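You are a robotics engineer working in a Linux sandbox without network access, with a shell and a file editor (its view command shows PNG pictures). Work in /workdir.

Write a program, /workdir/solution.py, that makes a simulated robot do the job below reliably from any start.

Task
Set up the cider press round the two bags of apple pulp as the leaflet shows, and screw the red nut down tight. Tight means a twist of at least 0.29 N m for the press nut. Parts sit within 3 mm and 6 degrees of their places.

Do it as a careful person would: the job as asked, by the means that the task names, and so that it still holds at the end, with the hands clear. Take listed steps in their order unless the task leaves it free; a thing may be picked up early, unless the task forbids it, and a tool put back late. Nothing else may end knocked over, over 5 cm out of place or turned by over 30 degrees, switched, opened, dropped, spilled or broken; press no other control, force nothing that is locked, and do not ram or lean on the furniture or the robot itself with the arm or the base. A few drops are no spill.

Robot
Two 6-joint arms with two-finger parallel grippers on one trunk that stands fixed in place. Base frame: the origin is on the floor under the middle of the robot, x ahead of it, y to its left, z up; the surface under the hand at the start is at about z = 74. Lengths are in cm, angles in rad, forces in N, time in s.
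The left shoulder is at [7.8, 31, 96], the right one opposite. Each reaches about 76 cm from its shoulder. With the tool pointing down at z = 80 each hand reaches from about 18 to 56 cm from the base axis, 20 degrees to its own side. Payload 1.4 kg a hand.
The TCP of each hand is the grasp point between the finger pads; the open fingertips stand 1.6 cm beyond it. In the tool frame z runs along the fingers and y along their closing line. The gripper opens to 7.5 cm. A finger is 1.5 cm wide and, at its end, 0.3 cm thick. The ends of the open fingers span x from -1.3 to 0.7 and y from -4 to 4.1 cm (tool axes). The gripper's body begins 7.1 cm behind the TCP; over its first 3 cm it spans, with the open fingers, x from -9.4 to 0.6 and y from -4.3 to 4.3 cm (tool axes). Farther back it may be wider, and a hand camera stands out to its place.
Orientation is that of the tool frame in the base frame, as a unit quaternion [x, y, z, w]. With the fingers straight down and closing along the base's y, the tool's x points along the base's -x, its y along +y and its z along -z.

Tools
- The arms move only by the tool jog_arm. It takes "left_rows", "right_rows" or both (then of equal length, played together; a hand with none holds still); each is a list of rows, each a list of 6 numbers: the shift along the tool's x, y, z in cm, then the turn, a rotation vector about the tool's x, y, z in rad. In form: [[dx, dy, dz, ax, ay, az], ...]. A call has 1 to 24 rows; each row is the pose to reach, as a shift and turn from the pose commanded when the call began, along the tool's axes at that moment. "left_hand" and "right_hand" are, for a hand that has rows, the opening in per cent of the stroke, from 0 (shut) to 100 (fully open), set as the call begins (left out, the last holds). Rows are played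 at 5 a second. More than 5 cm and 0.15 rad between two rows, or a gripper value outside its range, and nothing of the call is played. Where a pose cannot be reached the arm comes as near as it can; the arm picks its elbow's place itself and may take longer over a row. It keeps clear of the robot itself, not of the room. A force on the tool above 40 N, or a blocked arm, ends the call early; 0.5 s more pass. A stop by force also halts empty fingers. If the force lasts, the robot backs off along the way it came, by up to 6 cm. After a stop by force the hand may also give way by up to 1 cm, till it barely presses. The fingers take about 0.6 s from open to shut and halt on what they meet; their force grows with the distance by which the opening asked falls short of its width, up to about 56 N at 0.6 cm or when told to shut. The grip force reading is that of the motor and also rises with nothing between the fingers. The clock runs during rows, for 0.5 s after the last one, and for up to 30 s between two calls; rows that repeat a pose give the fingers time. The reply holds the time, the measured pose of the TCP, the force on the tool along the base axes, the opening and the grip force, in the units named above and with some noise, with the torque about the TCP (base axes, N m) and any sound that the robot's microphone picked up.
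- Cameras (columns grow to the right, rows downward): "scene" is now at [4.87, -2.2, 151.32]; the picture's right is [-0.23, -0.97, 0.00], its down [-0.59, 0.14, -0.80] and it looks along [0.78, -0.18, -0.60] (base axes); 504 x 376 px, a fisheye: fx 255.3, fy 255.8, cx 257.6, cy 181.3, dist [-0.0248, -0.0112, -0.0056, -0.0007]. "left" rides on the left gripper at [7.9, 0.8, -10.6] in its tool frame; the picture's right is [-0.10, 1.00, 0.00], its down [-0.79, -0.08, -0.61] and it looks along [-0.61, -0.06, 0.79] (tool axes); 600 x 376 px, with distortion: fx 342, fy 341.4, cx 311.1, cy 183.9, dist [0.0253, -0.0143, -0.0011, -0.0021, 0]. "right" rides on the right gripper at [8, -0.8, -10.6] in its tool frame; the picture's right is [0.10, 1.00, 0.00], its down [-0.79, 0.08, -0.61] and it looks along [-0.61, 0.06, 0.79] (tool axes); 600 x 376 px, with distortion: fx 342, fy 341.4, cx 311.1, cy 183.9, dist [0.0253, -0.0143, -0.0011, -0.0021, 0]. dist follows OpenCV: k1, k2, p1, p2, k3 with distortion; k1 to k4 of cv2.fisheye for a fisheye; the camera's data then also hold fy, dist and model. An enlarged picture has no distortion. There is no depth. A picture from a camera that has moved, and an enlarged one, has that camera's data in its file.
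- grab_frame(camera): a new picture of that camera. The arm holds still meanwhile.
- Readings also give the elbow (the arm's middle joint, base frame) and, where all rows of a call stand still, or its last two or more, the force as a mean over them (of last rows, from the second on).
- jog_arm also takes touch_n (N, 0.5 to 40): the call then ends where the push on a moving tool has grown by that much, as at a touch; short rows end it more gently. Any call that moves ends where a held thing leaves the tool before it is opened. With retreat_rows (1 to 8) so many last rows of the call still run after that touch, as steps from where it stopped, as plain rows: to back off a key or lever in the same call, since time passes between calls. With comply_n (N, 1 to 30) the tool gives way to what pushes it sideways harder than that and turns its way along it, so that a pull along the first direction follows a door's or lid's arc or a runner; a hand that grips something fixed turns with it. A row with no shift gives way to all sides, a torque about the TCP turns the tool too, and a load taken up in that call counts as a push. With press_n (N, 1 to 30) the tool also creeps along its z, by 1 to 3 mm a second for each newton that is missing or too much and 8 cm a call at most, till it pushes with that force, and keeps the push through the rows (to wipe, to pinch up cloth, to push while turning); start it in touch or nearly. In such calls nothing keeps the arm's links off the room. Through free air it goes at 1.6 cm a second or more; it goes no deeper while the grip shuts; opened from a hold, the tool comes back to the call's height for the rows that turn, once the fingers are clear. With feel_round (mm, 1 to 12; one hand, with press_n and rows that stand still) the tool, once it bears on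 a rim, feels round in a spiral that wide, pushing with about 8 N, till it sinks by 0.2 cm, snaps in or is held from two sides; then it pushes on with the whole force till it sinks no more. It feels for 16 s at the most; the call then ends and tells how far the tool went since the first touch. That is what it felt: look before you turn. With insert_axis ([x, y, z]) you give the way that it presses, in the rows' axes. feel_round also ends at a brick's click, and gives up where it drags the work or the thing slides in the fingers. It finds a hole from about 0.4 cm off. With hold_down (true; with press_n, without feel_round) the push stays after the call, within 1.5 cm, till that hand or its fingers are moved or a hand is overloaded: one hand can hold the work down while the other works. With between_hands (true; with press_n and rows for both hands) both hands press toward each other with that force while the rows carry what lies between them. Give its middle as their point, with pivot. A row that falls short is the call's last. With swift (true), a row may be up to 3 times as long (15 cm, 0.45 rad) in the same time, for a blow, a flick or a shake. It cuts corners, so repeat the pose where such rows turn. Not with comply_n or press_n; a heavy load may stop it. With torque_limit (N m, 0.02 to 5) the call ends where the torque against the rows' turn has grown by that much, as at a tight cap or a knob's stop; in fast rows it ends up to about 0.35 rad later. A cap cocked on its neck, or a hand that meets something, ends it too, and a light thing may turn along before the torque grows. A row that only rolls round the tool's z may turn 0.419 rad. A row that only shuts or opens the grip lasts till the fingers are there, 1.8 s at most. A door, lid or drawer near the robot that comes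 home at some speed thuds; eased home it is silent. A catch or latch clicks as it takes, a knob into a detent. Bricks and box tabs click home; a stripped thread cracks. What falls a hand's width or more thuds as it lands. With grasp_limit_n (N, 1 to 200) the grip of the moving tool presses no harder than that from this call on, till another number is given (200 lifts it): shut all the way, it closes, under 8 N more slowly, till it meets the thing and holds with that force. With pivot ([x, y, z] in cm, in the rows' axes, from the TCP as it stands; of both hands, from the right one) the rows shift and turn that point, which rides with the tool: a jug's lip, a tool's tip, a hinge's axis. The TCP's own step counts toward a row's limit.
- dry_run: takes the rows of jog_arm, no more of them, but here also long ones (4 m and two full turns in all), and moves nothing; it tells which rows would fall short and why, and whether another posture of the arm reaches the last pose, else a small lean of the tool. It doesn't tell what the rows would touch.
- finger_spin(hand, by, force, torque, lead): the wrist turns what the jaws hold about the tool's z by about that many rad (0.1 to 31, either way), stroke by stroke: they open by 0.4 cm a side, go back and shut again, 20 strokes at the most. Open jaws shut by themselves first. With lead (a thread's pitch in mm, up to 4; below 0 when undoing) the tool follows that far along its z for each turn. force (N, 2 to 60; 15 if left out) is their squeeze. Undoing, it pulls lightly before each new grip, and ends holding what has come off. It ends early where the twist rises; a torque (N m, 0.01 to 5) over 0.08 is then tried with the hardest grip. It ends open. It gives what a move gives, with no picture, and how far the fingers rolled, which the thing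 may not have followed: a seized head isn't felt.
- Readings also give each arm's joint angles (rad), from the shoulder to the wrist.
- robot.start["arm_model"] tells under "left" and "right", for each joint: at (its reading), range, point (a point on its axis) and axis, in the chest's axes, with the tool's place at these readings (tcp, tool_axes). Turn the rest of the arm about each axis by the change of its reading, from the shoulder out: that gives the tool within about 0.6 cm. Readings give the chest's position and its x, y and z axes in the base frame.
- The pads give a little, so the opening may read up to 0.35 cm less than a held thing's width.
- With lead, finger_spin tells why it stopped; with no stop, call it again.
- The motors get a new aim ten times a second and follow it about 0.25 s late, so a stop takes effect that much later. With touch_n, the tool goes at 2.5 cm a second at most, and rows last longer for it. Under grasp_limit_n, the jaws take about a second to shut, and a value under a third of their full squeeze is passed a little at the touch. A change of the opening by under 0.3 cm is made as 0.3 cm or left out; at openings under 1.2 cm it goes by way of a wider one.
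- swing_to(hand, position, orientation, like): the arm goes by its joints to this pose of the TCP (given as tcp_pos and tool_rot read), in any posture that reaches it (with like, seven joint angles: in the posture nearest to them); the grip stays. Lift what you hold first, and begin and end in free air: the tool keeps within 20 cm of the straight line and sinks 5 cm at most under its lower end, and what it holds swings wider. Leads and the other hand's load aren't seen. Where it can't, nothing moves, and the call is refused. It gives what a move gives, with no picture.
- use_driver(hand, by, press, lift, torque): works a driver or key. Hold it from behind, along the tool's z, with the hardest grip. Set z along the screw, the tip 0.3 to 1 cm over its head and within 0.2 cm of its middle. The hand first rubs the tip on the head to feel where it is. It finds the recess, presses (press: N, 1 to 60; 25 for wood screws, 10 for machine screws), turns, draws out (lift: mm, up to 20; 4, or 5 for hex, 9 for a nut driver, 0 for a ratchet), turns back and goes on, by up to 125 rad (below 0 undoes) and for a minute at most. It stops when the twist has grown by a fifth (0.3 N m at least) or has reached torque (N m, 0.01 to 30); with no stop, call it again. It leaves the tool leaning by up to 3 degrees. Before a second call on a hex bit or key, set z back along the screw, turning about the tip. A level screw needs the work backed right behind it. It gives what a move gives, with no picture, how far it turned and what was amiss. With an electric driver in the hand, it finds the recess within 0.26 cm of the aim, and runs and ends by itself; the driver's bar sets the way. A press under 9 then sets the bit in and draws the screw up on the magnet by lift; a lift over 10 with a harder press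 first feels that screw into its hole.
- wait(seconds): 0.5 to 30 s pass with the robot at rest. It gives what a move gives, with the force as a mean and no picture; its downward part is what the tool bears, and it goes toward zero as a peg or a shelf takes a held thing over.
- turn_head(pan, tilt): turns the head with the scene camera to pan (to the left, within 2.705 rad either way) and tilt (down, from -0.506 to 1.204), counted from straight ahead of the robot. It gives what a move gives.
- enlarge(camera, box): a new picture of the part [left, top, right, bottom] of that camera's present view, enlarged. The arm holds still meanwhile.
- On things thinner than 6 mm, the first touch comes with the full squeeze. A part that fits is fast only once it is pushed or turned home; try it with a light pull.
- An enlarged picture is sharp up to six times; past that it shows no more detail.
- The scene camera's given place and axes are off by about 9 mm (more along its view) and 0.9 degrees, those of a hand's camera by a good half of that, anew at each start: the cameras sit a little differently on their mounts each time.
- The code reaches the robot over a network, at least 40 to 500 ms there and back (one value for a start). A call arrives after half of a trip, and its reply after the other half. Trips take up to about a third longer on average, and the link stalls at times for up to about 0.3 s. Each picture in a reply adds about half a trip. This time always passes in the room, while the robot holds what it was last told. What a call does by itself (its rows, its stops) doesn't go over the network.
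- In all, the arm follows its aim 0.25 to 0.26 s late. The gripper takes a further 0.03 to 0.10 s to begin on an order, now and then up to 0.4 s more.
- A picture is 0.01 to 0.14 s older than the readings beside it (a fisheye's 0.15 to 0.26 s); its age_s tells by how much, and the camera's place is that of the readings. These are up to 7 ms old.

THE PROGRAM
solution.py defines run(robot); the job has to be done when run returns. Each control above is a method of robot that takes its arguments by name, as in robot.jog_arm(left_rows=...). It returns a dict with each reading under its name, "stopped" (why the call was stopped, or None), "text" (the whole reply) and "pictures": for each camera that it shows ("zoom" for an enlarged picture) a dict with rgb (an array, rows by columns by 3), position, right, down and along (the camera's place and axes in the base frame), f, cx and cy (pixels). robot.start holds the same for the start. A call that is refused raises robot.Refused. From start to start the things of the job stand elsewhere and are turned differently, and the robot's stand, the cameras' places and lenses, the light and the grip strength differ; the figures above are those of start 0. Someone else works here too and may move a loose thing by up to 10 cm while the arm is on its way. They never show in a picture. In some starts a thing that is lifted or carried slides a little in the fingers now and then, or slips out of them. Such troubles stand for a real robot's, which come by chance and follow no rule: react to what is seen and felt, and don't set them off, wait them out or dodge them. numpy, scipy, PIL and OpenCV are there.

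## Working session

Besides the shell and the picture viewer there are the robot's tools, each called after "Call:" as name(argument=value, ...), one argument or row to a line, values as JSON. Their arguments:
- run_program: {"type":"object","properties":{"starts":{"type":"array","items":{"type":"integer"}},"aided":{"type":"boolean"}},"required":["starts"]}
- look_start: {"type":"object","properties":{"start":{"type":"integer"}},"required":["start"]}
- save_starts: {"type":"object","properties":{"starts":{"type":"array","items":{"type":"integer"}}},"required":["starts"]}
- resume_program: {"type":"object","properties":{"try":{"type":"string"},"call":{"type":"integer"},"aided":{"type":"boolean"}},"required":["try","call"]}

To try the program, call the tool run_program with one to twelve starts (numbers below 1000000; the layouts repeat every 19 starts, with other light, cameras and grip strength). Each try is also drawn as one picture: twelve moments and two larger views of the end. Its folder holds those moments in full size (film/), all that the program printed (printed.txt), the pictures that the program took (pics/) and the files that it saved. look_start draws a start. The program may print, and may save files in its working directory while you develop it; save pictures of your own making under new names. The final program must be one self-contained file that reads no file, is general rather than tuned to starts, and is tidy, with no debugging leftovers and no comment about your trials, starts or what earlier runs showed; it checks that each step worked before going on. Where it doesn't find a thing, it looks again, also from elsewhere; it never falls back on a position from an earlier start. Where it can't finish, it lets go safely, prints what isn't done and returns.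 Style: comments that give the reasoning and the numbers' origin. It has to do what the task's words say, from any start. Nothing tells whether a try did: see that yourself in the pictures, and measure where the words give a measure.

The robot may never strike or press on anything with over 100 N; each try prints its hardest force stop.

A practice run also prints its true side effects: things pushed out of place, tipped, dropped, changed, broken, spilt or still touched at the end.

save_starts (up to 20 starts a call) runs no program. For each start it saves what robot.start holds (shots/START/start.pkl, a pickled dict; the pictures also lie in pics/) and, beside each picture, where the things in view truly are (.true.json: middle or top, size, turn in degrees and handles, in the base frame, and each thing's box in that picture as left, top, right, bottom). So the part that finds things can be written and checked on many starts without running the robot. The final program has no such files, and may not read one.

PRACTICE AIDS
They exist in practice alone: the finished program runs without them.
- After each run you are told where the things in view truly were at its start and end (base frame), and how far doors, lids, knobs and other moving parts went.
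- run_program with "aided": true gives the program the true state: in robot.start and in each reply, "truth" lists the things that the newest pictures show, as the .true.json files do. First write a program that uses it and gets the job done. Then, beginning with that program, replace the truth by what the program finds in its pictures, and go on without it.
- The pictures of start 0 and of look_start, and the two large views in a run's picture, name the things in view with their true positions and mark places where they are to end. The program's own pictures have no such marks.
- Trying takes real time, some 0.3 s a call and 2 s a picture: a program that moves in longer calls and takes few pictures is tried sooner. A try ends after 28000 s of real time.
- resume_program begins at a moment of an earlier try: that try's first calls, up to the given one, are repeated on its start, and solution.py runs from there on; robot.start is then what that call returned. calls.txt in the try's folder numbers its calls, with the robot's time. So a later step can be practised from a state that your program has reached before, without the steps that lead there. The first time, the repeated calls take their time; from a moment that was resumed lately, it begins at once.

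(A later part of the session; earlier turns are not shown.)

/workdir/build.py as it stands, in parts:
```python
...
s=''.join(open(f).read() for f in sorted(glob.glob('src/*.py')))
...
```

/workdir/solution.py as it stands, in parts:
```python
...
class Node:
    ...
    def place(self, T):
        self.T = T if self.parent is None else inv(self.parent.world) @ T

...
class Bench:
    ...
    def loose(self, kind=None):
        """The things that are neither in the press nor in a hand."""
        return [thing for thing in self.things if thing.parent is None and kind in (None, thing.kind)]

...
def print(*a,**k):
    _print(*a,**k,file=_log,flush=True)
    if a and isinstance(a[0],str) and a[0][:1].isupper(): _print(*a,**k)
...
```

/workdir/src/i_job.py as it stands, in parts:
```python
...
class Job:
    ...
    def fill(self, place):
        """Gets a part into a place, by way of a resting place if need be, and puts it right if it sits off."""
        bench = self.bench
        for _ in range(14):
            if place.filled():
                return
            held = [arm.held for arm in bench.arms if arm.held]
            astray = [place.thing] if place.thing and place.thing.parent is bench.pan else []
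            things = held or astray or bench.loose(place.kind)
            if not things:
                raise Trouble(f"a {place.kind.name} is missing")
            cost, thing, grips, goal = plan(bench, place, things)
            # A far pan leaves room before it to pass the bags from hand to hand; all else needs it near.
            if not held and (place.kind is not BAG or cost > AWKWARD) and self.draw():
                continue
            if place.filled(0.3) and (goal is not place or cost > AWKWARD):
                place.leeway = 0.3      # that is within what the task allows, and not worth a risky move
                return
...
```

```bash
cd /workdir; cat src/g_bench.py
```

```text
# --------------------------------------------------------------------------
# What is where: kept up to date from the scene camera and the hands' cameras
# --------------------------------------------------------------------------

class Bench:
    """The robot and the things before it. The world is the scene camera's, levelled on the pan."""

    def __init__(self, robot):
        self.robot = robot
        # A picture that shows too little leaves a fit with nothing to work on; that comes as a ValueError.
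        self.setbacks = Trouble, robot.Refused, ValueError
        self.arms = [Arm(robot, "left"), Arm(robot, "right")]
        self.eye = self.view = self.fence = self.area = None
        self.pan = Node(np.eye(4), kind=PAN)
        self.things, self.phantoms = [], []
        self.changed = True     # whether anything was moved since the last panorama

    def obstacles(self, *ignored):
        known = [self.fence, self.pan] + self.things if self.fence else []
        return [body for body in known if body not in ignored + tuple(arm.held for arm in self.arms)]

    def travel(self, arm, q, opening=None):
        """Takes an arm to joint angles by a free way, after the other has made room."""
        for other in self.arms:
            if other is not arm and q is not arm.rest:
                self.park(other)
        width = arm.width if opening is None else max(arm.width, opening)
        bodies = self.obstacles()
        up, down = (way_up(arm, end, width, bodies) for end in (arm.q, q))
        across = find_path(arm, up[-1], down[-1], width, bodies)
        if len(up) > 1:
            arm.follow(up[1:], 1.5)
        # A bag makes the soft arm sag by up to 3 cm; on the way, the command is kept higher by as much.
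        sag = (arm.trim + arm.miss(arm.errors.true_pose(up[-1]), PAD))[2].clip(0, 3) if arm.held else 0.0
        arm.trim = sag * np.r_[EZ, 0, 0, 0]
        for corner in np.r_[up[-1:], across] if sag > 0.8 else across:
            arm.follow([corner], opening=opening)
        if len(down) > 1:
            arm.settle(arm.errors.true_pose(down[-1]), 0.3)
            arm.follow(down[-2::-1], 1.2)

    def park(self, arm):
        if np.abs(arm.q - arm.rest).max() > (0.25 if arm.adrift else 0.1):     # a short swing goes nearly straight
            self.travel(arm, arm.rest)
        if arm.adrift:
            arm.swing_home()

    def zoom(self, centre, half):
        """An enlargement of the scene camera's view, about these tangents of the viewing angles."""
        box = fisheye_box(self.robot.start["pictures"]["scene"], centre - half, centre + half)
        return self.robot.enlarge(camera="scene", box=box)["pictures"]["zoom"]

    def panorama(self):
        """The whole table in eight enlargements, with both arms out of the way."""
        for arm in self.arms:
            self.park(arm)
        if self.eye is None:
            self.robot.turn_head(pan=0.0, tilt=1.0)
        tiles = [self.zoom(np.array([x, y]), 0.225) for x in (-0.6, -0.2, 0.2, 0.6) for y in (-0.2, 0.22)]
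        picture = stitch(tiles, (-0.81, -0.41), (0.81, 0.43))
        self.eye = self.eye or Node(camera_pose(picture))
        self.view, self.changed = View(picture, self.eye), False
        self.eye.sill = find_sill(self.view)
        return self.view

    def ground(self):
        view = self.panorama() if self.changed else self.view
        return Ground(view, self.obstacles(), self.area)

    def survey(self):
        """Checks the loose and the doubtful things against a new panorama, and looks for those that are missing."""
        view = self.panorama()
        self.relocate_pan(view)
        for thing in self.loose() + [thing for thing in self.things if thing.parent is self.pan and not thing.quality]:
            others = [body for body in [self.pan] + self.things if body is not thing]
            probe = Node(thing.world, kind=thing.kind)
            prior = spread(0.3, 5) if thing.parent else spread((0.15, 0.15, 0), (0, 0, 2), probe.T)
            share, count = agreement([settle(view, probe, others, prior)])
            if thing.parent and share > 0.6:
                thing.place(probe.T)
                thing.quality, thing.doubt = 1.0, prior
            elif thing.quality < SURE or (count > 25 and share < 0.5):
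                self.forget(thing)
        finder = Finder(view, [self.pan] + self.things, self.phantoms, WORK_AREA)
        self.things += finder.accept(SURE)
        self.fence = find_fence(view, self.pan, self.things)
        if self.area is None:
            # The table reaches at least as far as the parts on it do, and the trays a little farther.
            points = np.vstack([apply(thing.world, thing.kind.points)[:, :2] for thing in [self.pan] + self.things])
            self.area = np.array([points.min(0) - 2, points.max(0) + 2])
            self.area[0, 0] = table_edge(view, self.pan, points[:, 0].min()) + 1
        if not self.phantoms:       # while nothing has misled the hands, a part that half shows will be standing
            self.things += finder.accept(LIKELY, self.on_table)
        self.find(view, True, LIKELY)

    def find(self, view, fallen, least):
        area = self.area + [[-3, -12], [8, 12]]     # a part may have been moved, or have toppled
        self.things += Finder(view, [self.pan] + self.things, self.phantoms, area, fallen).accept(least, self.on_table)

    def forget(self, thing):
        self.things.remove(thing)
        thing.parent = None

    def on_table(self, thing):
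        """Whether a thing is near the others, and not a drawing on the leaflet."""
        x, y = thing.T[:2, 3]
        behind = self.view.on_level(self.view.project(thing.T[None, :3, 3]), TABLE + 1)
        return x > self.area[0, 0] - 3 and self.area[0, 1] - 12 < y < self.area[1, 1] + 12 \
            and self.fence.shape.distance(behind)[0] > 0

    def complete(self):
        return len(self.things) == sum(kind.count for kind in KINDS)

    def hunt(self):
        """Looks from the hands' cameras, at each tray and before and behind the pan, for what the head doesn't see."""
        self.inspect()
        views = []
        outlooks = (0, 30, -30), (0, 38, 30), (16, 8, 0), (-10, 8, 0)
        for (ahead, aside, turn), arm in itertools.product(outlooks, self.arms):
            if self.complete() or any(arm.held for arm in self.arms):
                break
            picture = self.peer(arm, self.pan.T[:3, 3] + [ahead, aside * arm.side, 3], STROKE, turn * arm.side, 0, 0)
            view = picture and View(picture, arm.camera)
            if view and self.look(arm, [view])[1] > 0.55:
                views.append(view.frozen())
                self.find(view, False, SURE)
        for view in views:      # fallen parts come last: with so many attitudes to try, clutter may pass for one
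            self.find(view, True, SURE)
            self.inspect()

    def inspect(self):
        """From one side, a fallen part may seem to lie in several ways; a second view, from a hand, tells which."""
        for thing in self.loose():
            for arm in sorted(self.arms, key=lambda arm: -arm.side * thing.T[1, 3]):
                picture = thing.rivals and not arm.held and self.peer(arm, thing.T[:3, 3], STROKE, 0, 0, 0)
                if not picture:
                    continue
                view, seen, (first, guesses), thing.rivals = View(picture, arm.camera), thing.T, thing.rivals, None
                self.things.remove(thing)
                self.look(arm, [view])
                self.things.append(thing)
                self.choose(arm, [view, first], thing, guesses + poses_near(view, thing), lambda T: spread(0.5, 6))
                if self.look(arm, [view], thing, spread(0.25, 3))[0] > 0.6:
                    thing.quality = 1.0
                else:
                    self.phantoms.append(seen)
                    self.forget(thing)

    def loose(self, kind=None):
        """The things that are neither in the press nor in a hand."""
        return [thing for thing in self.things if thing.parent is None and kind in (None, thing.kind)]

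    def pan_stands(self, view):
        """Whether the pan is still where it is thought to be."""
        probe = Node(self.pan.T, kind=PAN)
        outline = settle(view, probe, self.things, spread((0.3, 0.3, 0), (0, 0, 1.5)))
        return agreement([outline])[0] > 0.65 and gap(probe.T, self.pan.T)[0] < 0.3

    def relocate_pan(self, view):
        start, first = self.pan.T, self.pan.doubt is None
        if not first:
            outline = settle(view, self.pan, self.things, spread((0.3, 0.3, 0), (0, 0, 1.5)))
            if agreement([outline])[0] > 0.7:
                return face_pan(view, self.pan, self.things)
        if not find_pan(view, self.pan, self.things, level_camera=first):
            self.pan.T = start
            raise Trouble("the pan isn't to be seen")
        self.pan.doubt = spread((0.04, 0.04, 0), (0, 0, 0.15))

    def review(self, things):
        """Fits things that stand in the press to the head's view; with the arms away, that is good to a millimetre."""
        for arm in self.arms:
            self.park(arm)
        view = self.overlook(self.pan, 0.21)
        if not self.pan_stands(view):
            raise Trouble("the pan has been moved")
        settle(view, self.pan, self.things, spread((0.1, 0.1, 0), (0, 0, 0.5)))
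        for thing in things:
            probe = Node(thing.world, kind=thing.kind)
            others = [body for body in [self.pan] + self.things if body is not thing]
            share, count = agreement([settle(view, probe, others, spread((0.25, 0.25, 0.03), (0.3, 0.3, 2), probe.T))])
            if share > 0.7:
                thing.place(probe.T)
            elif share < 0.45 and count > 30:
                thing.quality = 0.0
                raise Trouble(f"the {thing.kind.name} isn't where it was put")

    def overlook(self, thing, half=0.17):
        """An enlarged view of a thing from the head."""
        seen = (inv(self.eye.T) @ thing.world)[:3, 3]
        return View(self.zoom(seen[:2] / seen[2], half), self.eye)

    def grab(self, arm, thing=None):
        """A view of the hand's camera; and one of a thing from the head, as the first hardly tells its distance."""
        views = [View(self.robot.grab_frame(camera=arm.name)["pictures"][arm.name], arm.camera)]
        return views + [self.overlook(thing)] if thing else views

    def outline(self, arm, view, thing):
        """A thing's outline, with all that may hide it; a frozen view was taken with the arm elsewhere."""
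        own = arm.parts + arm.bulk() if view.camera is self.eye else arm.parts * (view.camera is arm.camera)
        return Outline(view, thing, [self.pan] + self.things + own)

    def look(self, arm, views, focus=None, prior=None):
        """Fits the hand's pose, and one thing's within a prior, to the views.

        Returns the share of that thing's outline which is found, and the same for all the rest.
        What is hidden is neither found nor missed: its share is NaN, which is neither high nor low.
        """
        eye = arm.camera.world[:3, 3]
        around = [body for body in [self.pan] + self.things
                  if body is not focus and np.linalg.norm(body.world[:3, 3] - eye) < 45]
        priors = {arm.hand: root(arm.errors.prior(arm.q)[0]), **{body: body.doubt for body in around}}
        if focus:
            priors[focus] = focus.doubt if prior is None else prior
        means = {node: node.T for node in priors}

        def outlines(things, views):
            return [self.outline(arm, view, thing) for view in views for thing in things]

        for scale in (1, 0.35) if np.abs(priors[arm.hand][3:]).max() > 0.015 else (1,):
            search(outlines(around, views[:1]), arm.hand, scale * priors[arm.hand], 800)
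        for scale in (1, 0.3) if focus else ():
            search(outlines([focus], views), focus, scale * priors[focus], 800)
        own, others = outlines([focus] * bool(focus), views), outlines(around, views[:1])
        covariances = refine(own + others + outlines(arm.fingers + around, views[1:]), priors, means)
        # The arm's bulk is only roughly known, so what the head fails to see doesn't count against the thing.
        share = max(share * min(count / 20, 1) for share, count in (agreement(own), agreement(own[:1])))
        if focus and share < 0.6 and len(own[0].index) < 15:
            share = np.nan
        rest, count = agreement(others)
        rest = rest if count > 40 else share
        if rest > 0.55:
            arm.errors.learn(arm.q, arm.hand.T, covariances[arm.hand])
        elif count > 40:    # perhaps the hand is farther off than the filter thinks possible
            arm.errors.covariance += np.diag(0.15 * Errors.SIGMAS) ** 2
        arm.hand.T = arm.errors.true_pose(arm.q)
        for node in around + [focus] * bool(focus):
            if node is focus and share > 0.55:
                node.doubt = root(covariances[node] + np.diag(np.repeat([0.025, rad(0.3)], 3) ** 2))
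            elif not (node is self.pan and rest > 0.55):
                node.T = means[node]
        return share, rest

    def choose(self, arm, views, thing, guesses, prior):
        """Fits a thing from each of several guesses, and leaves it where most of its outline is found."""
        fits = []
        for thing.T in guesses:
            for scale in (1, 0.3):
                outlines = [self.outline(arm, view, thing) for view in views]
                search(outlines, thing, scale * prior(thing.T), 300)
            refine(outlines, {thing: prior(thing.T)})
            share, count = agreement(outlines)
            fits.append(((share - 0.5) * np.sqrt(count), thing.T))
        thing.T = max(fits, key=lambda fit: fit[0])[1]

    def peer(self, arm, target, opening, turn, pitch, roll):
        """A picture of a point from the hand's camera, at about these angles; None where the arm can't get there."""
        heading = np.degrees(np.arctan2(*(target - shoulder(arm.side))[1::-1]))
        # The point is to lie some 30 cm before the camera, in the part of the picture above the fingers.
        T = np.array([tool_pose(target, heading + turn, pitch + more, roll) @ shift(5, 0, -back)
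                      for more in (0, 12, 24, 36) for back in (24, 21, 18)])
        good = (arm.leeway(T, STROKE) > 0.12) & (clearance(arm, T, STROKE, self.obstacles()) >= FAR)
        if not good.any():
            return None
        self.travel(arm, arm.errors.joints_for(T[good.argmax()]), opening)
        arm.take_in(self.robot.wait(seconds=0.7))
        return self.robot.grab_frame(camera=arm.name)["pictures"][arm.name]

    def calibrate(self, arm):
        """Learns the arm's errors from views of the pan, and the camera's mount from its own fingers."""
        shots, arm.errors = [], Errors(arm.side)
        arm.take_in(arm.reply)
        for opening_and_angles in ((2.5, 0, 30, 0), (5.0, 25, 12, 15), (3.5, -25, 20, -15)):
            picture = self.peer(arm, self.pan.T[:3, 3] + 4 * EZ, *opening_and_angles)
            if picture:
                shots.append((picture, arm.width))
                self.fit_mount(arm, shots)
                self.look(arm, [View(picture, arm.camera)])
        # Had the pan been moved meanwhile, that would have passed for an error of the arm.
        self.park(arm)
        if not self.pan_stands(self.overlook(self.pan)):
            raise Trouble("the pan has been moved")
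        arm.calibrated = True

    @staticmethod
    def fit_mount(arm, shots):
        """Fits the camera's place on the hand to pictures of the fingers, each with its opening."""
        hand = Node(np.eye(4))
        camera, prior = Node(arm.camera.T, hand), spread((0.4, 0.4, 0.9), 0.3)
        rigs = [(View(picture, camera), [Node(shift(y=s * width / 2), hand, FINGER_SHAPES[s]) for s in (1, -1)])
                for picture, width in shots]

        def outlines():
            return [Outline(view, finger, fingers) for view, fingers in rigs for finger in fingers]

        for scale in (1.1, 0.6, 0.2) if len(shots) == 1 else (0.2,):
            search(outlines(), camera, scale * prior)
        refine(outlines(), {camera: prior}, {camera: arm.mount})
        arm.camera.T = camera.T
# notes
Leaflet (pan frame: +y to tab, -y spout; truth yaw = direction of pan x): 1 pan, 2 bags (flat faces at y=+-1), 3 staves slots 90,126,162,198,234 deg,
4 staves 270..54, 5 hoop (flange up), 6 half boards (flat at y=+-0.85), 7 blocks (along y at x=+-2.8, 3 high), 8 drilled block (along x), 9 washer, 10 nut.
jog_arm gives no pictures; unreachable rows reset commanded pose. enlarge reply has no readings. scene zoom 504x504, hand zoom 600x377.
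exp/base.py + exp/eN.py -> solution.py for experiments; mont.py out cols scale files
exp/kin.py: analytic fk/ik verified. enlarge box must be inside the picture. runs/006_start4/log.pkl = calibration set (scene zooms + hand pics of the pan).
Robot's base plate (z~88, x<~14) hides near strip & must be avoided. Keep prints short (run_program echoes them).
calib sets now runs/007_start{4,9}/log.pkl (load() in exp/base.py; files >40MB get lost at restarts). Two starts in one run_program call run in parallel.
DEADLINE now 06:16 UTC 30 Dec
046 (dev, 133-136,138,141,142,146): 8/8 done. data/final_047.py = final build, to be tested on 137,139,140,143-145,147-151...
```

```bash
cd /workdir; cat src/c_parts.py; grep -n "def plan" -A48 src/f_plan.py
```

```text
# --------------------------------------------------------------------------
# The parts of the press. Their sizes are fitted to enlarged pictures of them;
# each part's origin is the middle of its box, with z up as it sits in the press.
# --------------------------------------------------------------------------

TABLE = 74.0            # the table's top
TRAY = TABLE + 0.4      # the floor of the trays
PAN_FLOOR = 3.3         # heights in the pan's frame: origin on the table under the spindle,
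SLOT_TOP = 4.82         # y towards the tab
SPINDLE_TOP = 19.7
THREAD_START = 18.95    # where the nut's underside comes to rest before it is turned
SLOT_RING = 7.12        # the middle of the slots, from the spindle


def pan_shape():
    s = Shape(0.4)
    s.cylinder(11.2, 0, PAN_FLOOR - 0.02, rims=()).cylinder(11.23, PAN_FLOOR, 5.09, bore=10.89, rims=())
    s.arc(11.23, 5.09, 1)
    s.arc(10.89, 5.09, 1, -1)
    s.shade = 1
    for k in range(10):
        frame = flat(yaw=rad(36 * k))
        for y in (SLOT_RING - 0.8, SLOT_RING + 0.8):
            s.box((-1.7, y - 0.13, PAN_FLOOR), (1.7, y + 0.13, SLOT_TOP), frame=frame, edges=None)
            for side in (-1, 1):    # blur makes a bright wall look a little thicker than it is
                s.line((-1.7, y + side * 0.17, SLOT_TOP), (1.7, y + side * 0.17, SLOT_TOP),
                       EZ, side * EY, frame=frame)
        s.box((-0.35, 6.83, PAN_FLOOR), (0.35, 8.16, SLOT_TOP), frame=flat(yaw=rad(36 * k + 18)), edges="top")
    s.shade = 0
    s.cylinder(0.7, PAN_FLOOR, SPINDLE_TOP - 0.4, rims=(-1,))
    s.cylinder(0.56, SPINDLE_TOP - 0.4, SPINDLE_TOP, rims=(1,))
    s.box((-2.22, 11.1, 4.5), (2.22, 13.05, 4.9), edges="top")
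    s.cylinder(0.65, 11.2, 13.0, frame=pose(rot(np.pi / 2 * EX), (0, 0, 3.94)), rims=(1,))
    return s.finish(21)


def bag_shape():
    """A round cushion, cut flat 1 cm from its axis and domed above and below."""
    rings = []
    for z, r, chord in ((0, 4.2, 2.2), (0.45, 5.62, 1.12), (1.45, 5.82, 1.0),
                        (5.0, 5.85, 0.98), (6.2, 5.7, 1.13), (6.5, 4.2, 2.2)):
        a = np.linspace(np.arcsin(chord / r), np.pi - np.arcsin(chord / r), 13)
        rings.append(np.c_[0.985 * r * np.cos(a), r * np.sin(a) - 3.4, np.full(13, z - 3.25)])
    return Shape(0.4).loft(rings).hull(rings).finish(7.5)


def hoop_shape():
    s = Shape(0.4)
    s.cylinder(8.45, 0.6, 0.9, bore=6.89, rims=(1,)).cylinder(8.45, -0.9, 0.9, bore=8.1, rims=())
    s.arc(8.45, -0.9, -1)
    return s.finish(8.6)


def board_shape():
    s = Shape().half_disc(6.26, 0.9, -0.75, 0.75, frame=shift(y=-3.55))
    return s.box((-0.81, -1.7, 0.75), (0.81, 1.72, 2.55), 0.08).finish(7)


def nut_shape():
    s = Shape(0.2).cylinder(1.66, -1.38, 1.38, bore=0.755)
    for side in (-1, 1):
        s.cylinder(0.545, 1.6, 4.95, radius=0.2, frame=pose(rot(side * np.pi / 2 * EY), 0.52 * EZ), rims=(1,))
    return s.finish(5.2)


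def box_shape(size, radius=0.0, bore=None):
    half = np.array(size) / 2
    return Shape().box(-half, half, radius, bore).finish(np.linalg.norm(half))


def surface_points(shape, spacing=0.45):
    """Points on a shape's edges, about evenly spread: they stand for it in clearance tests."""
    E = shape.edges
    points = E[:, :3] + unit(E[:, 6:9] + E[:, 9:12]) * E[:, 12:13]
    return points[np.unique(np.rint(points / spacing), axis=0, return_index=True)[1]]


PAD = np.array([-0.3, 0.0, 0.9])    # the middle of the finger pads, in the tool's frame
PAD_SPOTS = np.array([(x, 0, z) for x in np.arange(0.3, -1.4, -0.4) for z in np.arange(1.3, -0.4, -0.4) if x > z - 1.9])


def pinches(width, axis, sites, frames=(np.eye(4),), angles=np.arange(0, 360, 12)):
    """Grips that close along an axis of the part: the tool's pose on it, the width, and a cost.

    sites: where the pads' middle may lie, each with its cost. angles: from where round that axis the fingers may come.
    """
    grips = []
    for frame, (*site, cost), y, angle in itertools.product(frames, sites, (axis, -axis), rad(angles)):
        z = rot(angle * axis) @ -(EZ if abs(axis[2]) < 0.5 else EX)
        grips.append((frame @ pose(np.c_[np.cross(y, z), y, z], site) @ shift(*-PAD), width, cost))
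    return grips


def ring(step):
    return [turned(about_z=angle) for angle in np.arange(0, 360, step)]


class Kind:
    """What is known of one sort of part.

    colour: which of a view's colour masks its pixels pass.
    rests: the ways it can lie, the usual one first, each with the angle after which it looks the same again.
    perches: tilts from which it topples into the nearest rest.
    alike: the turns that leave it as it is.
    uneven: by how much (cm) its true outline may stray from the shape's.
    hollow: whether one looks through it at its middle.
    sunk: the level up to which a holder may hide it while it stands.
    """

    def __init__(self, name, count, shape, colour, rests, alike=(np.eye(4),), grips=(),
                 perches=(), uneven=0.0, hollow=False, sunk=None):
        self.name, self.count, self.shape, self.colour = name, count, shape, colour
        self.rests = [(shift(z=height) @ turned(*turn), period) for turn, height, period in rests]
        self.alike, self.uneven, self.hollow, self.sunk = np.array(alike), uneven, hollow, sunk
        self.points = surface_points(shape)
        self.perches = [(shift(z=-apply(T, self.points)[:, 2].min()) @ T, 360) for T in perches]
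        if grips:
            self.grips, self.widths, self.costs = map(np.array, zip(*grips))

    def likeness(self, a, b):
        """The cosine of the least tilt that leads from lying as in one pose to lying as in the other."""
        return (a[2, :3] @ self.alike[:, :3, :3] @ b[2, :3]).max()

    def nearest_rest(self, T):
        return max((rest for rest, _ in self.rests), key=lambda rest: self.likeness(rest, T))

    def all_round(self, rests, least_step=7.2):
        """The rests in all turns about the upright, so close that no point is more than about 0.3 cm off."""
        poses = []
        for rest, period in rests:
            width = np.linalg.norm(apply(rest, self.points)[:, :2], axis=1).max()
            poses += [flat(yaw=yaw) @ rest for yaw in np.arange(0, rad(period), max(0.6 / width, rad(least_step)))]
        return poses

    def leanings(self):
        """The ways it can lean on something, some 14 degrees apart; the golden angle spreads them evenly."""
        heights, turns = np.linspace(0.98, -0.1, 300), 2.39996 * np.arange(300)
        ups, rests = [rest[2, :3] for rest, _ in self.rests], []
        for up in np.c_[np.sqrt(1 - heights[:, None] ** 2) * np.c_[np.cos(turns), np.sin(turns)], heights]:
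            if (self.alike[:, :3, :3] @ up @ np.transpose(ups)).max() < np.cos(rad(12)):
                ups.append(up)
                R = rot(unit(np.cross(up, EZ)) * np.arccos(up[2]))
                rests.append((pose(R, -(self.points @ up).min() * EZ), 360))
        return rests


UPRIGHT, ON_FRONT, ON_BACK, ON_SIDE, UPSIDE_DOWN = (0, 0, 0), (90, 0, 0), (-90, 0, 0), (0, 90, 0), (180, 0, 0)
BOX_TURNS = [np.eye(4), turned(180, 0, 0), turned(0, 180, 0), turned(0, 0, 180)]
BOTH_ENDS = [np.eye(4), turned(0, 0, 180)]
NEARLY_LEVEL = np.r_[64:81:4, -80:-63:4]

PAN = Kind("pan", 1, pan_shape(), "red", [], hollow=True,
           grips=[grip for grip in pinches(0.34, EY, [(0, 11.06, 4.75, 0)], ring(9)) if grip[0][2, 2] < -0.7])
BAG = Kind("bag", 2, bag_shape(), "cloth", [(UPRIGHT, 3.25, 360), (ON_FRONT, 2.4, 180), (ON_BACK, 2.45, 180)],
           [np.eye(4), turned(0, 180, 0)], uneven=0.1,
           # By its shape, it rights itself from up to 34 degrees towards its flat side and 43 towards its round one.
           perches=[turned(27, 0, 0), turned(-34, 0, 0)],
           grips=[grip for x, width in ((0, 4.85), (1.2, 4.8), (2.2, 4.6), (3.0, 4.3), (3.6, 3.95))
                  for grip in pinches(width, EY, [(side * x, width / 2 - 2.4, z, 0.5 * x + 0.4 * z)
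                                                  for side in {1, -1 if x else 1} for z in (0.9, 1.6)],
                                      [np.eye(4), turned(0, 180, 0)])]
           # On its flat or its round side, it can only be taken by its top and bottom.
           + pinches(6.4, EZ, [(0, -1.4, 0, 1.0), (0, 1.6, 0, 1.0), (2.4, 0.4, 0, 2.0), (-2.4, 0.4, 0, 2.0)]))
STAVE = Kind("stave", 10, box_shape((3.45, 1.2, 9.0), 0.15), "oak",
             [(UPRIGHT, 4.5, 180), (ON_FRONT, 0.6, 180), (ON_SIDE, 1.725, 180)], BOX_TURNS,
             pinches(1.2, EY, [(0, 0, 3.2, 0), (-0.8, 0, 3.6, 0.5), (0.8, 0, 3.6, 0.5)], BOX_TURNS[:2])
             + pinches(3.45, EX, [(0, 0, 3.4, 1.0), (0, 0, 3.9, 1.5), (0, 0.35, 2.8, 2), (0, -0.35, 2.8, 2),
                                  (0, 0.55, 4.0, 2.5), (0, -0.55, 4.0, 2.5)], BOX_TURNS[:2])
             # At the end of its reach, a hand lies nearly level and gets only the stave's tip.
             + pinches(3.45, EX, [(0, y, 4.2, 3) for y in (-0.6, 0, 0.6)], BOX_TURNS[:2], NEARLY_LEVEL)
             + pinches(1.2, EY, [(x, 0, 4.2, 3) for x in (-1.3, 1.3)], BOX_TURNS[:2], NEARLY_LEVEL),
             sunk=TRAY + 1.4)
HOOP = Kind("hoop", 1, hoop_shape(), "grey", [(UPRIGHT, 0.9, 1)], ring(20),
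            pinches(1.56, EY, [(0, 7.67, 0.9, 0)], ring(20)), hollow=True)
BOARD = Kind("half board", 2, board_shape(), "pale", [(UPRIGHT, 0.75, 360)],
             grips=pinches(1.62, EX, [(0, 0, 1.85, 0), (0, -0.9, 1.85, 0.4), (0, 0.9, 1.85, 0.6),
                                      (0, 0, 2.2, 1.0), (0, -0.8, 2.2, 1.2)])
             + pinches(3.42, EY, [(0, 0, 1.85, 0.8)]))
BLOCK = Kind("block", 2, box_shape((2.4, 8.57, 3.0), 0.08), "oak",
             [(UPRIGHT, 1.5, 180), (ON_SIDE, 1.2, 180), (ON_FRONT, 4.285, 180)], BOX_TURNS,
             pinches(2.4, EX, [(0, y, z, 0.2 * y + z - 0.4) for y in (0, 2, 3.3) for z in (0.4, 1.1, 1.45)], BOX_TURNS)
             + pinches(3.0, EZ, [(0, y, 0, 1.0) for y in (-3, 0, 3)]))
CROSS = Kind("drilled block", 1, box_shape((10.4, 4.04, 2.15), bore=0.785), "pale",
             [(UPRIGHT, 1.075, 180), (ON_FRONT, 2.02, 180), (ON_SIDE, 5.2, 180)], BOX_TURNS,
             pinches(4.04, EY, [(x, 0, 0.15, 0.3 * x) for x in (0, 2.2, 4.0)], BOX_TURNS)
             + pinches(2.15, EZ, [(x, 0, 0, 1.0) for x in (-3, 3)]), hollow=True)
WASHER = Kind("washer", 1, Shape(0.2).cylinder(1.98, -0.465, 0.465, bore=0.78).finish(2.1), "grey",
              [(UPRIGHT, 0.465, 1)], ring(20), pinches(3.96, EY, [(0, 0, 0.45, 0), (0, 0, 0.6, 0.5)], ring(20)[:9]),
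              hollow=True)
NUT = Kind("nut", 1, nut_shape(), "red", [(UPRIGHT, 1.38, 180), (ON_FRONT, 1.66, 360), (UPSIDE_DOWN, 1.38, 180)],
           BOTH_ENDS,
           [(turned(about_z=skew) @ T, width, abs(skew) / 30) for skew in (0, -15, 15, -28, 28)
            for T, width, _ in pinches(3.32, EY, [(0, 0, 0.2, 0)])]
           # A wing is round, so a fallen nut can be taken by one from any side, and be rolled over about it.
           + pinches(1.09, EY, [(x, 0, 0.25, 3) for x in (-3.3, 3.3)],
                     [shift(z=0.52) @ turned(roll, 0, 0) for roll in range(0, 360, 15)], np.arange(-30, 31, 15)),
           # By its shape, it rights itself from up to 50 degrees, and falls on its side from there to 128.
           perches=[turned(28, 0, 0), turned(115, 0, 0)], hollow=True)
KINDS = (HOOP, BAG, BOARD, CROSS, BLOCK, STAVE, NUT, WASHER)


class Place:
    """Where a part is to go, in the frame of `base`.

    way_in: offsets in the place's own axes, by which the part comes to stand just over its seat.
    led: whether a slot or the spindle leads it from there on.
    drop: how far over its seat it is let go. Pressed down, the soft arm would slide it aside.
    graze: by how much the fingers may come closer to the press than is usual.
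    turns: the turns of the part that will do.
    width: that of the grips which hold the part truly enough, if not all do.
    topples: whether the part is let go tilted; then the fingers leave along themselves, as one is under it.
    """

    def __init__(self, kind, T, way_in, base=None, led=False, drop=0.0, graze=0.0, turns=None, width=None,
                 topples=False):
        self.kind, self.T, self.way_in, self.base = kind, T, way_in, base
        self.led, self.drop, self.graze, self.width, self.topples = led, drop, graze, width, topples
        self.turns = kind.alike if turns is None else np.array(turns)
        self.thing = None
        # The task allows 0.3 cm, half of which is kept for errors of sight; what is led has only its play.
        self.leeway = 0.3 if led or kind is HOOP else 0.15

    @property
    def world(self):
        return self.T if self.base is None else self.base.world @ self.T

    def error(self, thing):
        """How far (cm) and by what angle a thing is off this place; its height is known to 1 mm only."""
        offset = inv(self.world) @ thing.world
        angle = tilt_of(offset) if len(self.turns) > 4 else gap(self.turns, offset)[1].min()
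        return np.linalg.norm(np.r_[offset[:2, 3], max(abs(offset[2, 3]) - 0.1, 0)]), angle

    def filled(self, leeway=0.0):
        if self.thing is None or self.thing.parent is not self.base:
            return False
        if self.kind is NUT:    # it leaves this place as it is screwed down
            return True
        distance, angle = self.error(self.thing)
        return distance < max(self.leeway, leeway) and angle < rad(4.5)


def leaflet_steps(pan):
    """The leaflet's steps 2 to 10, each a list of places; step 1 is the pan itself.

    Each part stands on the one before it, so the heights add up from the pan's floor.
    """
    bags, boards, blocks, cross, washer = PAN_FLOOR + np.cumsum([0.03, 6.51, 1.53, 3.06, 2.22])

    def places(kind, angles, x, y, z, *way_in, **options):
        return [Place(kind, turned(about_z=angle) @ shift(x, y, z), way_in, pan, **options) for angle in angles]

    def on_spindle(kind, foot, **options):
        rise = SPINDLE_TOP - foot
        return places(kind, [0], 0, 0, foot + kind.rests[0][0][2, 3], (0, 0, rise + 1.5), (0, 0, rise + 0.4),
                      led=True, **options)

    def staves(first):
        rise = SLOT_TOP - PAN_FLOOR
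        # Held by its narrow sides, a stave isn't squared by the pads, and would miss its slot or shove a bag.
        return places(STAVE, first + 36 * np.arange(5), 0, SLOT_RING, PAN_FLOOR + 4.5,
                      (0, 2.0, rise + 1.8), (0, 0, rise + 0.45), led=True, width=1.2)

    # A bag belongs 3.4 cm from the spindle; it is set 0.5 mm farther out, as staves can only shove it inward.
    return [places(BAG, (0, 180), 0, 3.45, bags + 3.25, (0, 1.5, 3.8), (0, 0, 2.2), drop=0.22),
            staves(0), staves(180),
            # The inner finger would land on a stave and tip it, so the hoop is let go as its skirt gets round them.
            places(HOOP, [0], 0, 0, PAN_FLOOR + 8.45, (0, 0, 10.8), (0, 0, 2.1), drop=1.1),
            # Behind the spindle, a board can only be reached with the spindle between the fingers.
            places(BOARD, (0, 180), 0, 3.54, boards + 0.75, (0, 1.5, 4.6), (0, 0, 3.3), drop=0.25, graze=0.3),
            places(BLOCK, (0, 180), 2.8, 0, blocks + 1.5, (0.7, 0, 3.4), (0, 0, 2.0), drop=0.22),
            on_spindle(CROSS, cross, drop=0.25), on_spindle(WASHER, washer, drop=0.25),
            on_spindle(NUT, THREAD_START, turns=ring(20), width=3.32)]
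282:def plan(bench, place, things):
283-    """How to get one of the things into a place, or nearer to that: the cost, the thing, its grips, and its goal."""
284-    bodies = bench.obstacles()
285-    held = [arm for arm in bench.arms if arm.held]
286-    choices = [all_grips(arm, place.kind) for arm in bench.arms]
287-    staying = bench.obstacles(*things) if len(things) == 1 else bodies
288-    onward = [grips.plus(put_costs(grips, place, staying).min(0)) for grips in choices]
289-    if held:
290-        grips = present_grip(held[0])
291-        direct = [(held[0].held, grips.plus(put_costs(grips, place, bodies).min(0)))]
292-    else:
293-        direct = [(thing, grips.plus(pick_costs(grips, thing, bodies)))
294-                  for thing in things for grips in onward]
295-    thing, grips = min(direct, key=lambda option: option[1].cost)
296-    best = grips.cost, thing, grips, place
297-    if best[0] < AWKWARD:
298-        return best
299-    # If one hand can't do it in one go, or only barely, the part is set down on the way and taken anew.
300-    holds = {thing: [present_grip(held[0])] if held else
301-             [grips.plus(pick_costs(grips, thing, bodies)) for grips in choices] for thing in things}
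302-    for thing in sorted(holds, key=lambda thing: min(grips.cost for grips in holds[thing]))[:2]:
303-        if any(len(grips.T) for grips in holds[thing]):
304-            cost, grips, spot = resting_place(bench, thing, holds[thing], onward)
305-            if cost + 1 < best[0]:
306-                best = cost + 1, thing, grips, spot
307-    # Where it goes from a skewed grip is planned once it is seen how it hangs in the fingers.
308-    cramped = [thing for thing in things if best[0] == np.inf or min(grips.cost for grips in holds[thing]) > AWKWARD]
309-    for thing, arm in itertools.product(cramped if not held and best[0] > 2 * AWKWARD else [], bench.arms):
310-        grips = skewed_grips(arm, thing, bodies)
311-        if grips.cost + 2 * AWKWARD < best[0]:
312-            best = grips.cost + 2 * AWKWARD, thing, grips, None
313-    return best
314-
315-
316-def way_up(arm, q, width, bodies):
317-    """Joint angles that lead straight up from these until the hand and its load are in the clear."""
318-    heights = np.arange(0, 12.1, 1.0)
319-    T = np.array([raised(arm.errors.true_pose(q), height) for height in heights])
320-    path, room = arm.errors.joints_for(T), clearance(arm, T, width, bodies, arm.held)
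321-    barred = room < min(room[0] - 0.1, 0.4)
322-    barred |= slack(arm.side, path, width) < min(slack(arm.side, q, width) - 0.01, 0.05)
323-    merit = np.where(np.cumsum(barred) > 0, -np.inf, np.minimum(room, 2.2) - 0.07 * heights)
324-    return np.r_[[q], path[1:merit.argmax() + 1]]
325-
326-
327-def find_path(arm, start, goal, width, bodies):
328-    """Joint angles that lead from start to goal: a tree grows from each, over random poses, until they meet."""
329-    end_poses = arm.errors.true_pose(np.array([start, goal]))
330-    end_room = clearance(arm, end_poses, width, bodies, arm.held)
```

```bash
cd /workdir; python3 - <<'E'
p='src/i_job.py'; s=open(p).read()
a="""            things = held or astray or bench.loose(place.kind)
"""
b="""            # A part that has fallen into the pan (11.2 cm to its rim) comes first: it would be in the others' way.
            inside = [thing for thing in bench.loose(place.kind)
                      if np.linalg.norm((thing.T - bench.pan.T)[:2, 3]) < 11.2]
            things = held or astray or inside or bench.loose(place.kind)
"""
assert a in s; open(p,'w').write(s.replace(a,b))
E
python3 build.py; awk 'length>120' solution.py; wc -l solution.py; export OMP_NUM_THREADS=1 OPENBLAS_NUM_THREADS=1; python3 -c "import solution; print('ok')"; python3 -m pyflakes solution.py 2>&1 | head; grep -n "open(\|pickle\|truth\|dbg\|_lay" solution.py | head; cp solution.py data/final_051.py; mkdir -p data/src_051; cp src/*.py data/src_051/; df -h /workdir | tail -1
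```

```text
2822 lines
2822 solution.py
ok
python3.13: No module named pyflakes
/dev/vda        252G  8.8G   73G  11% /
```

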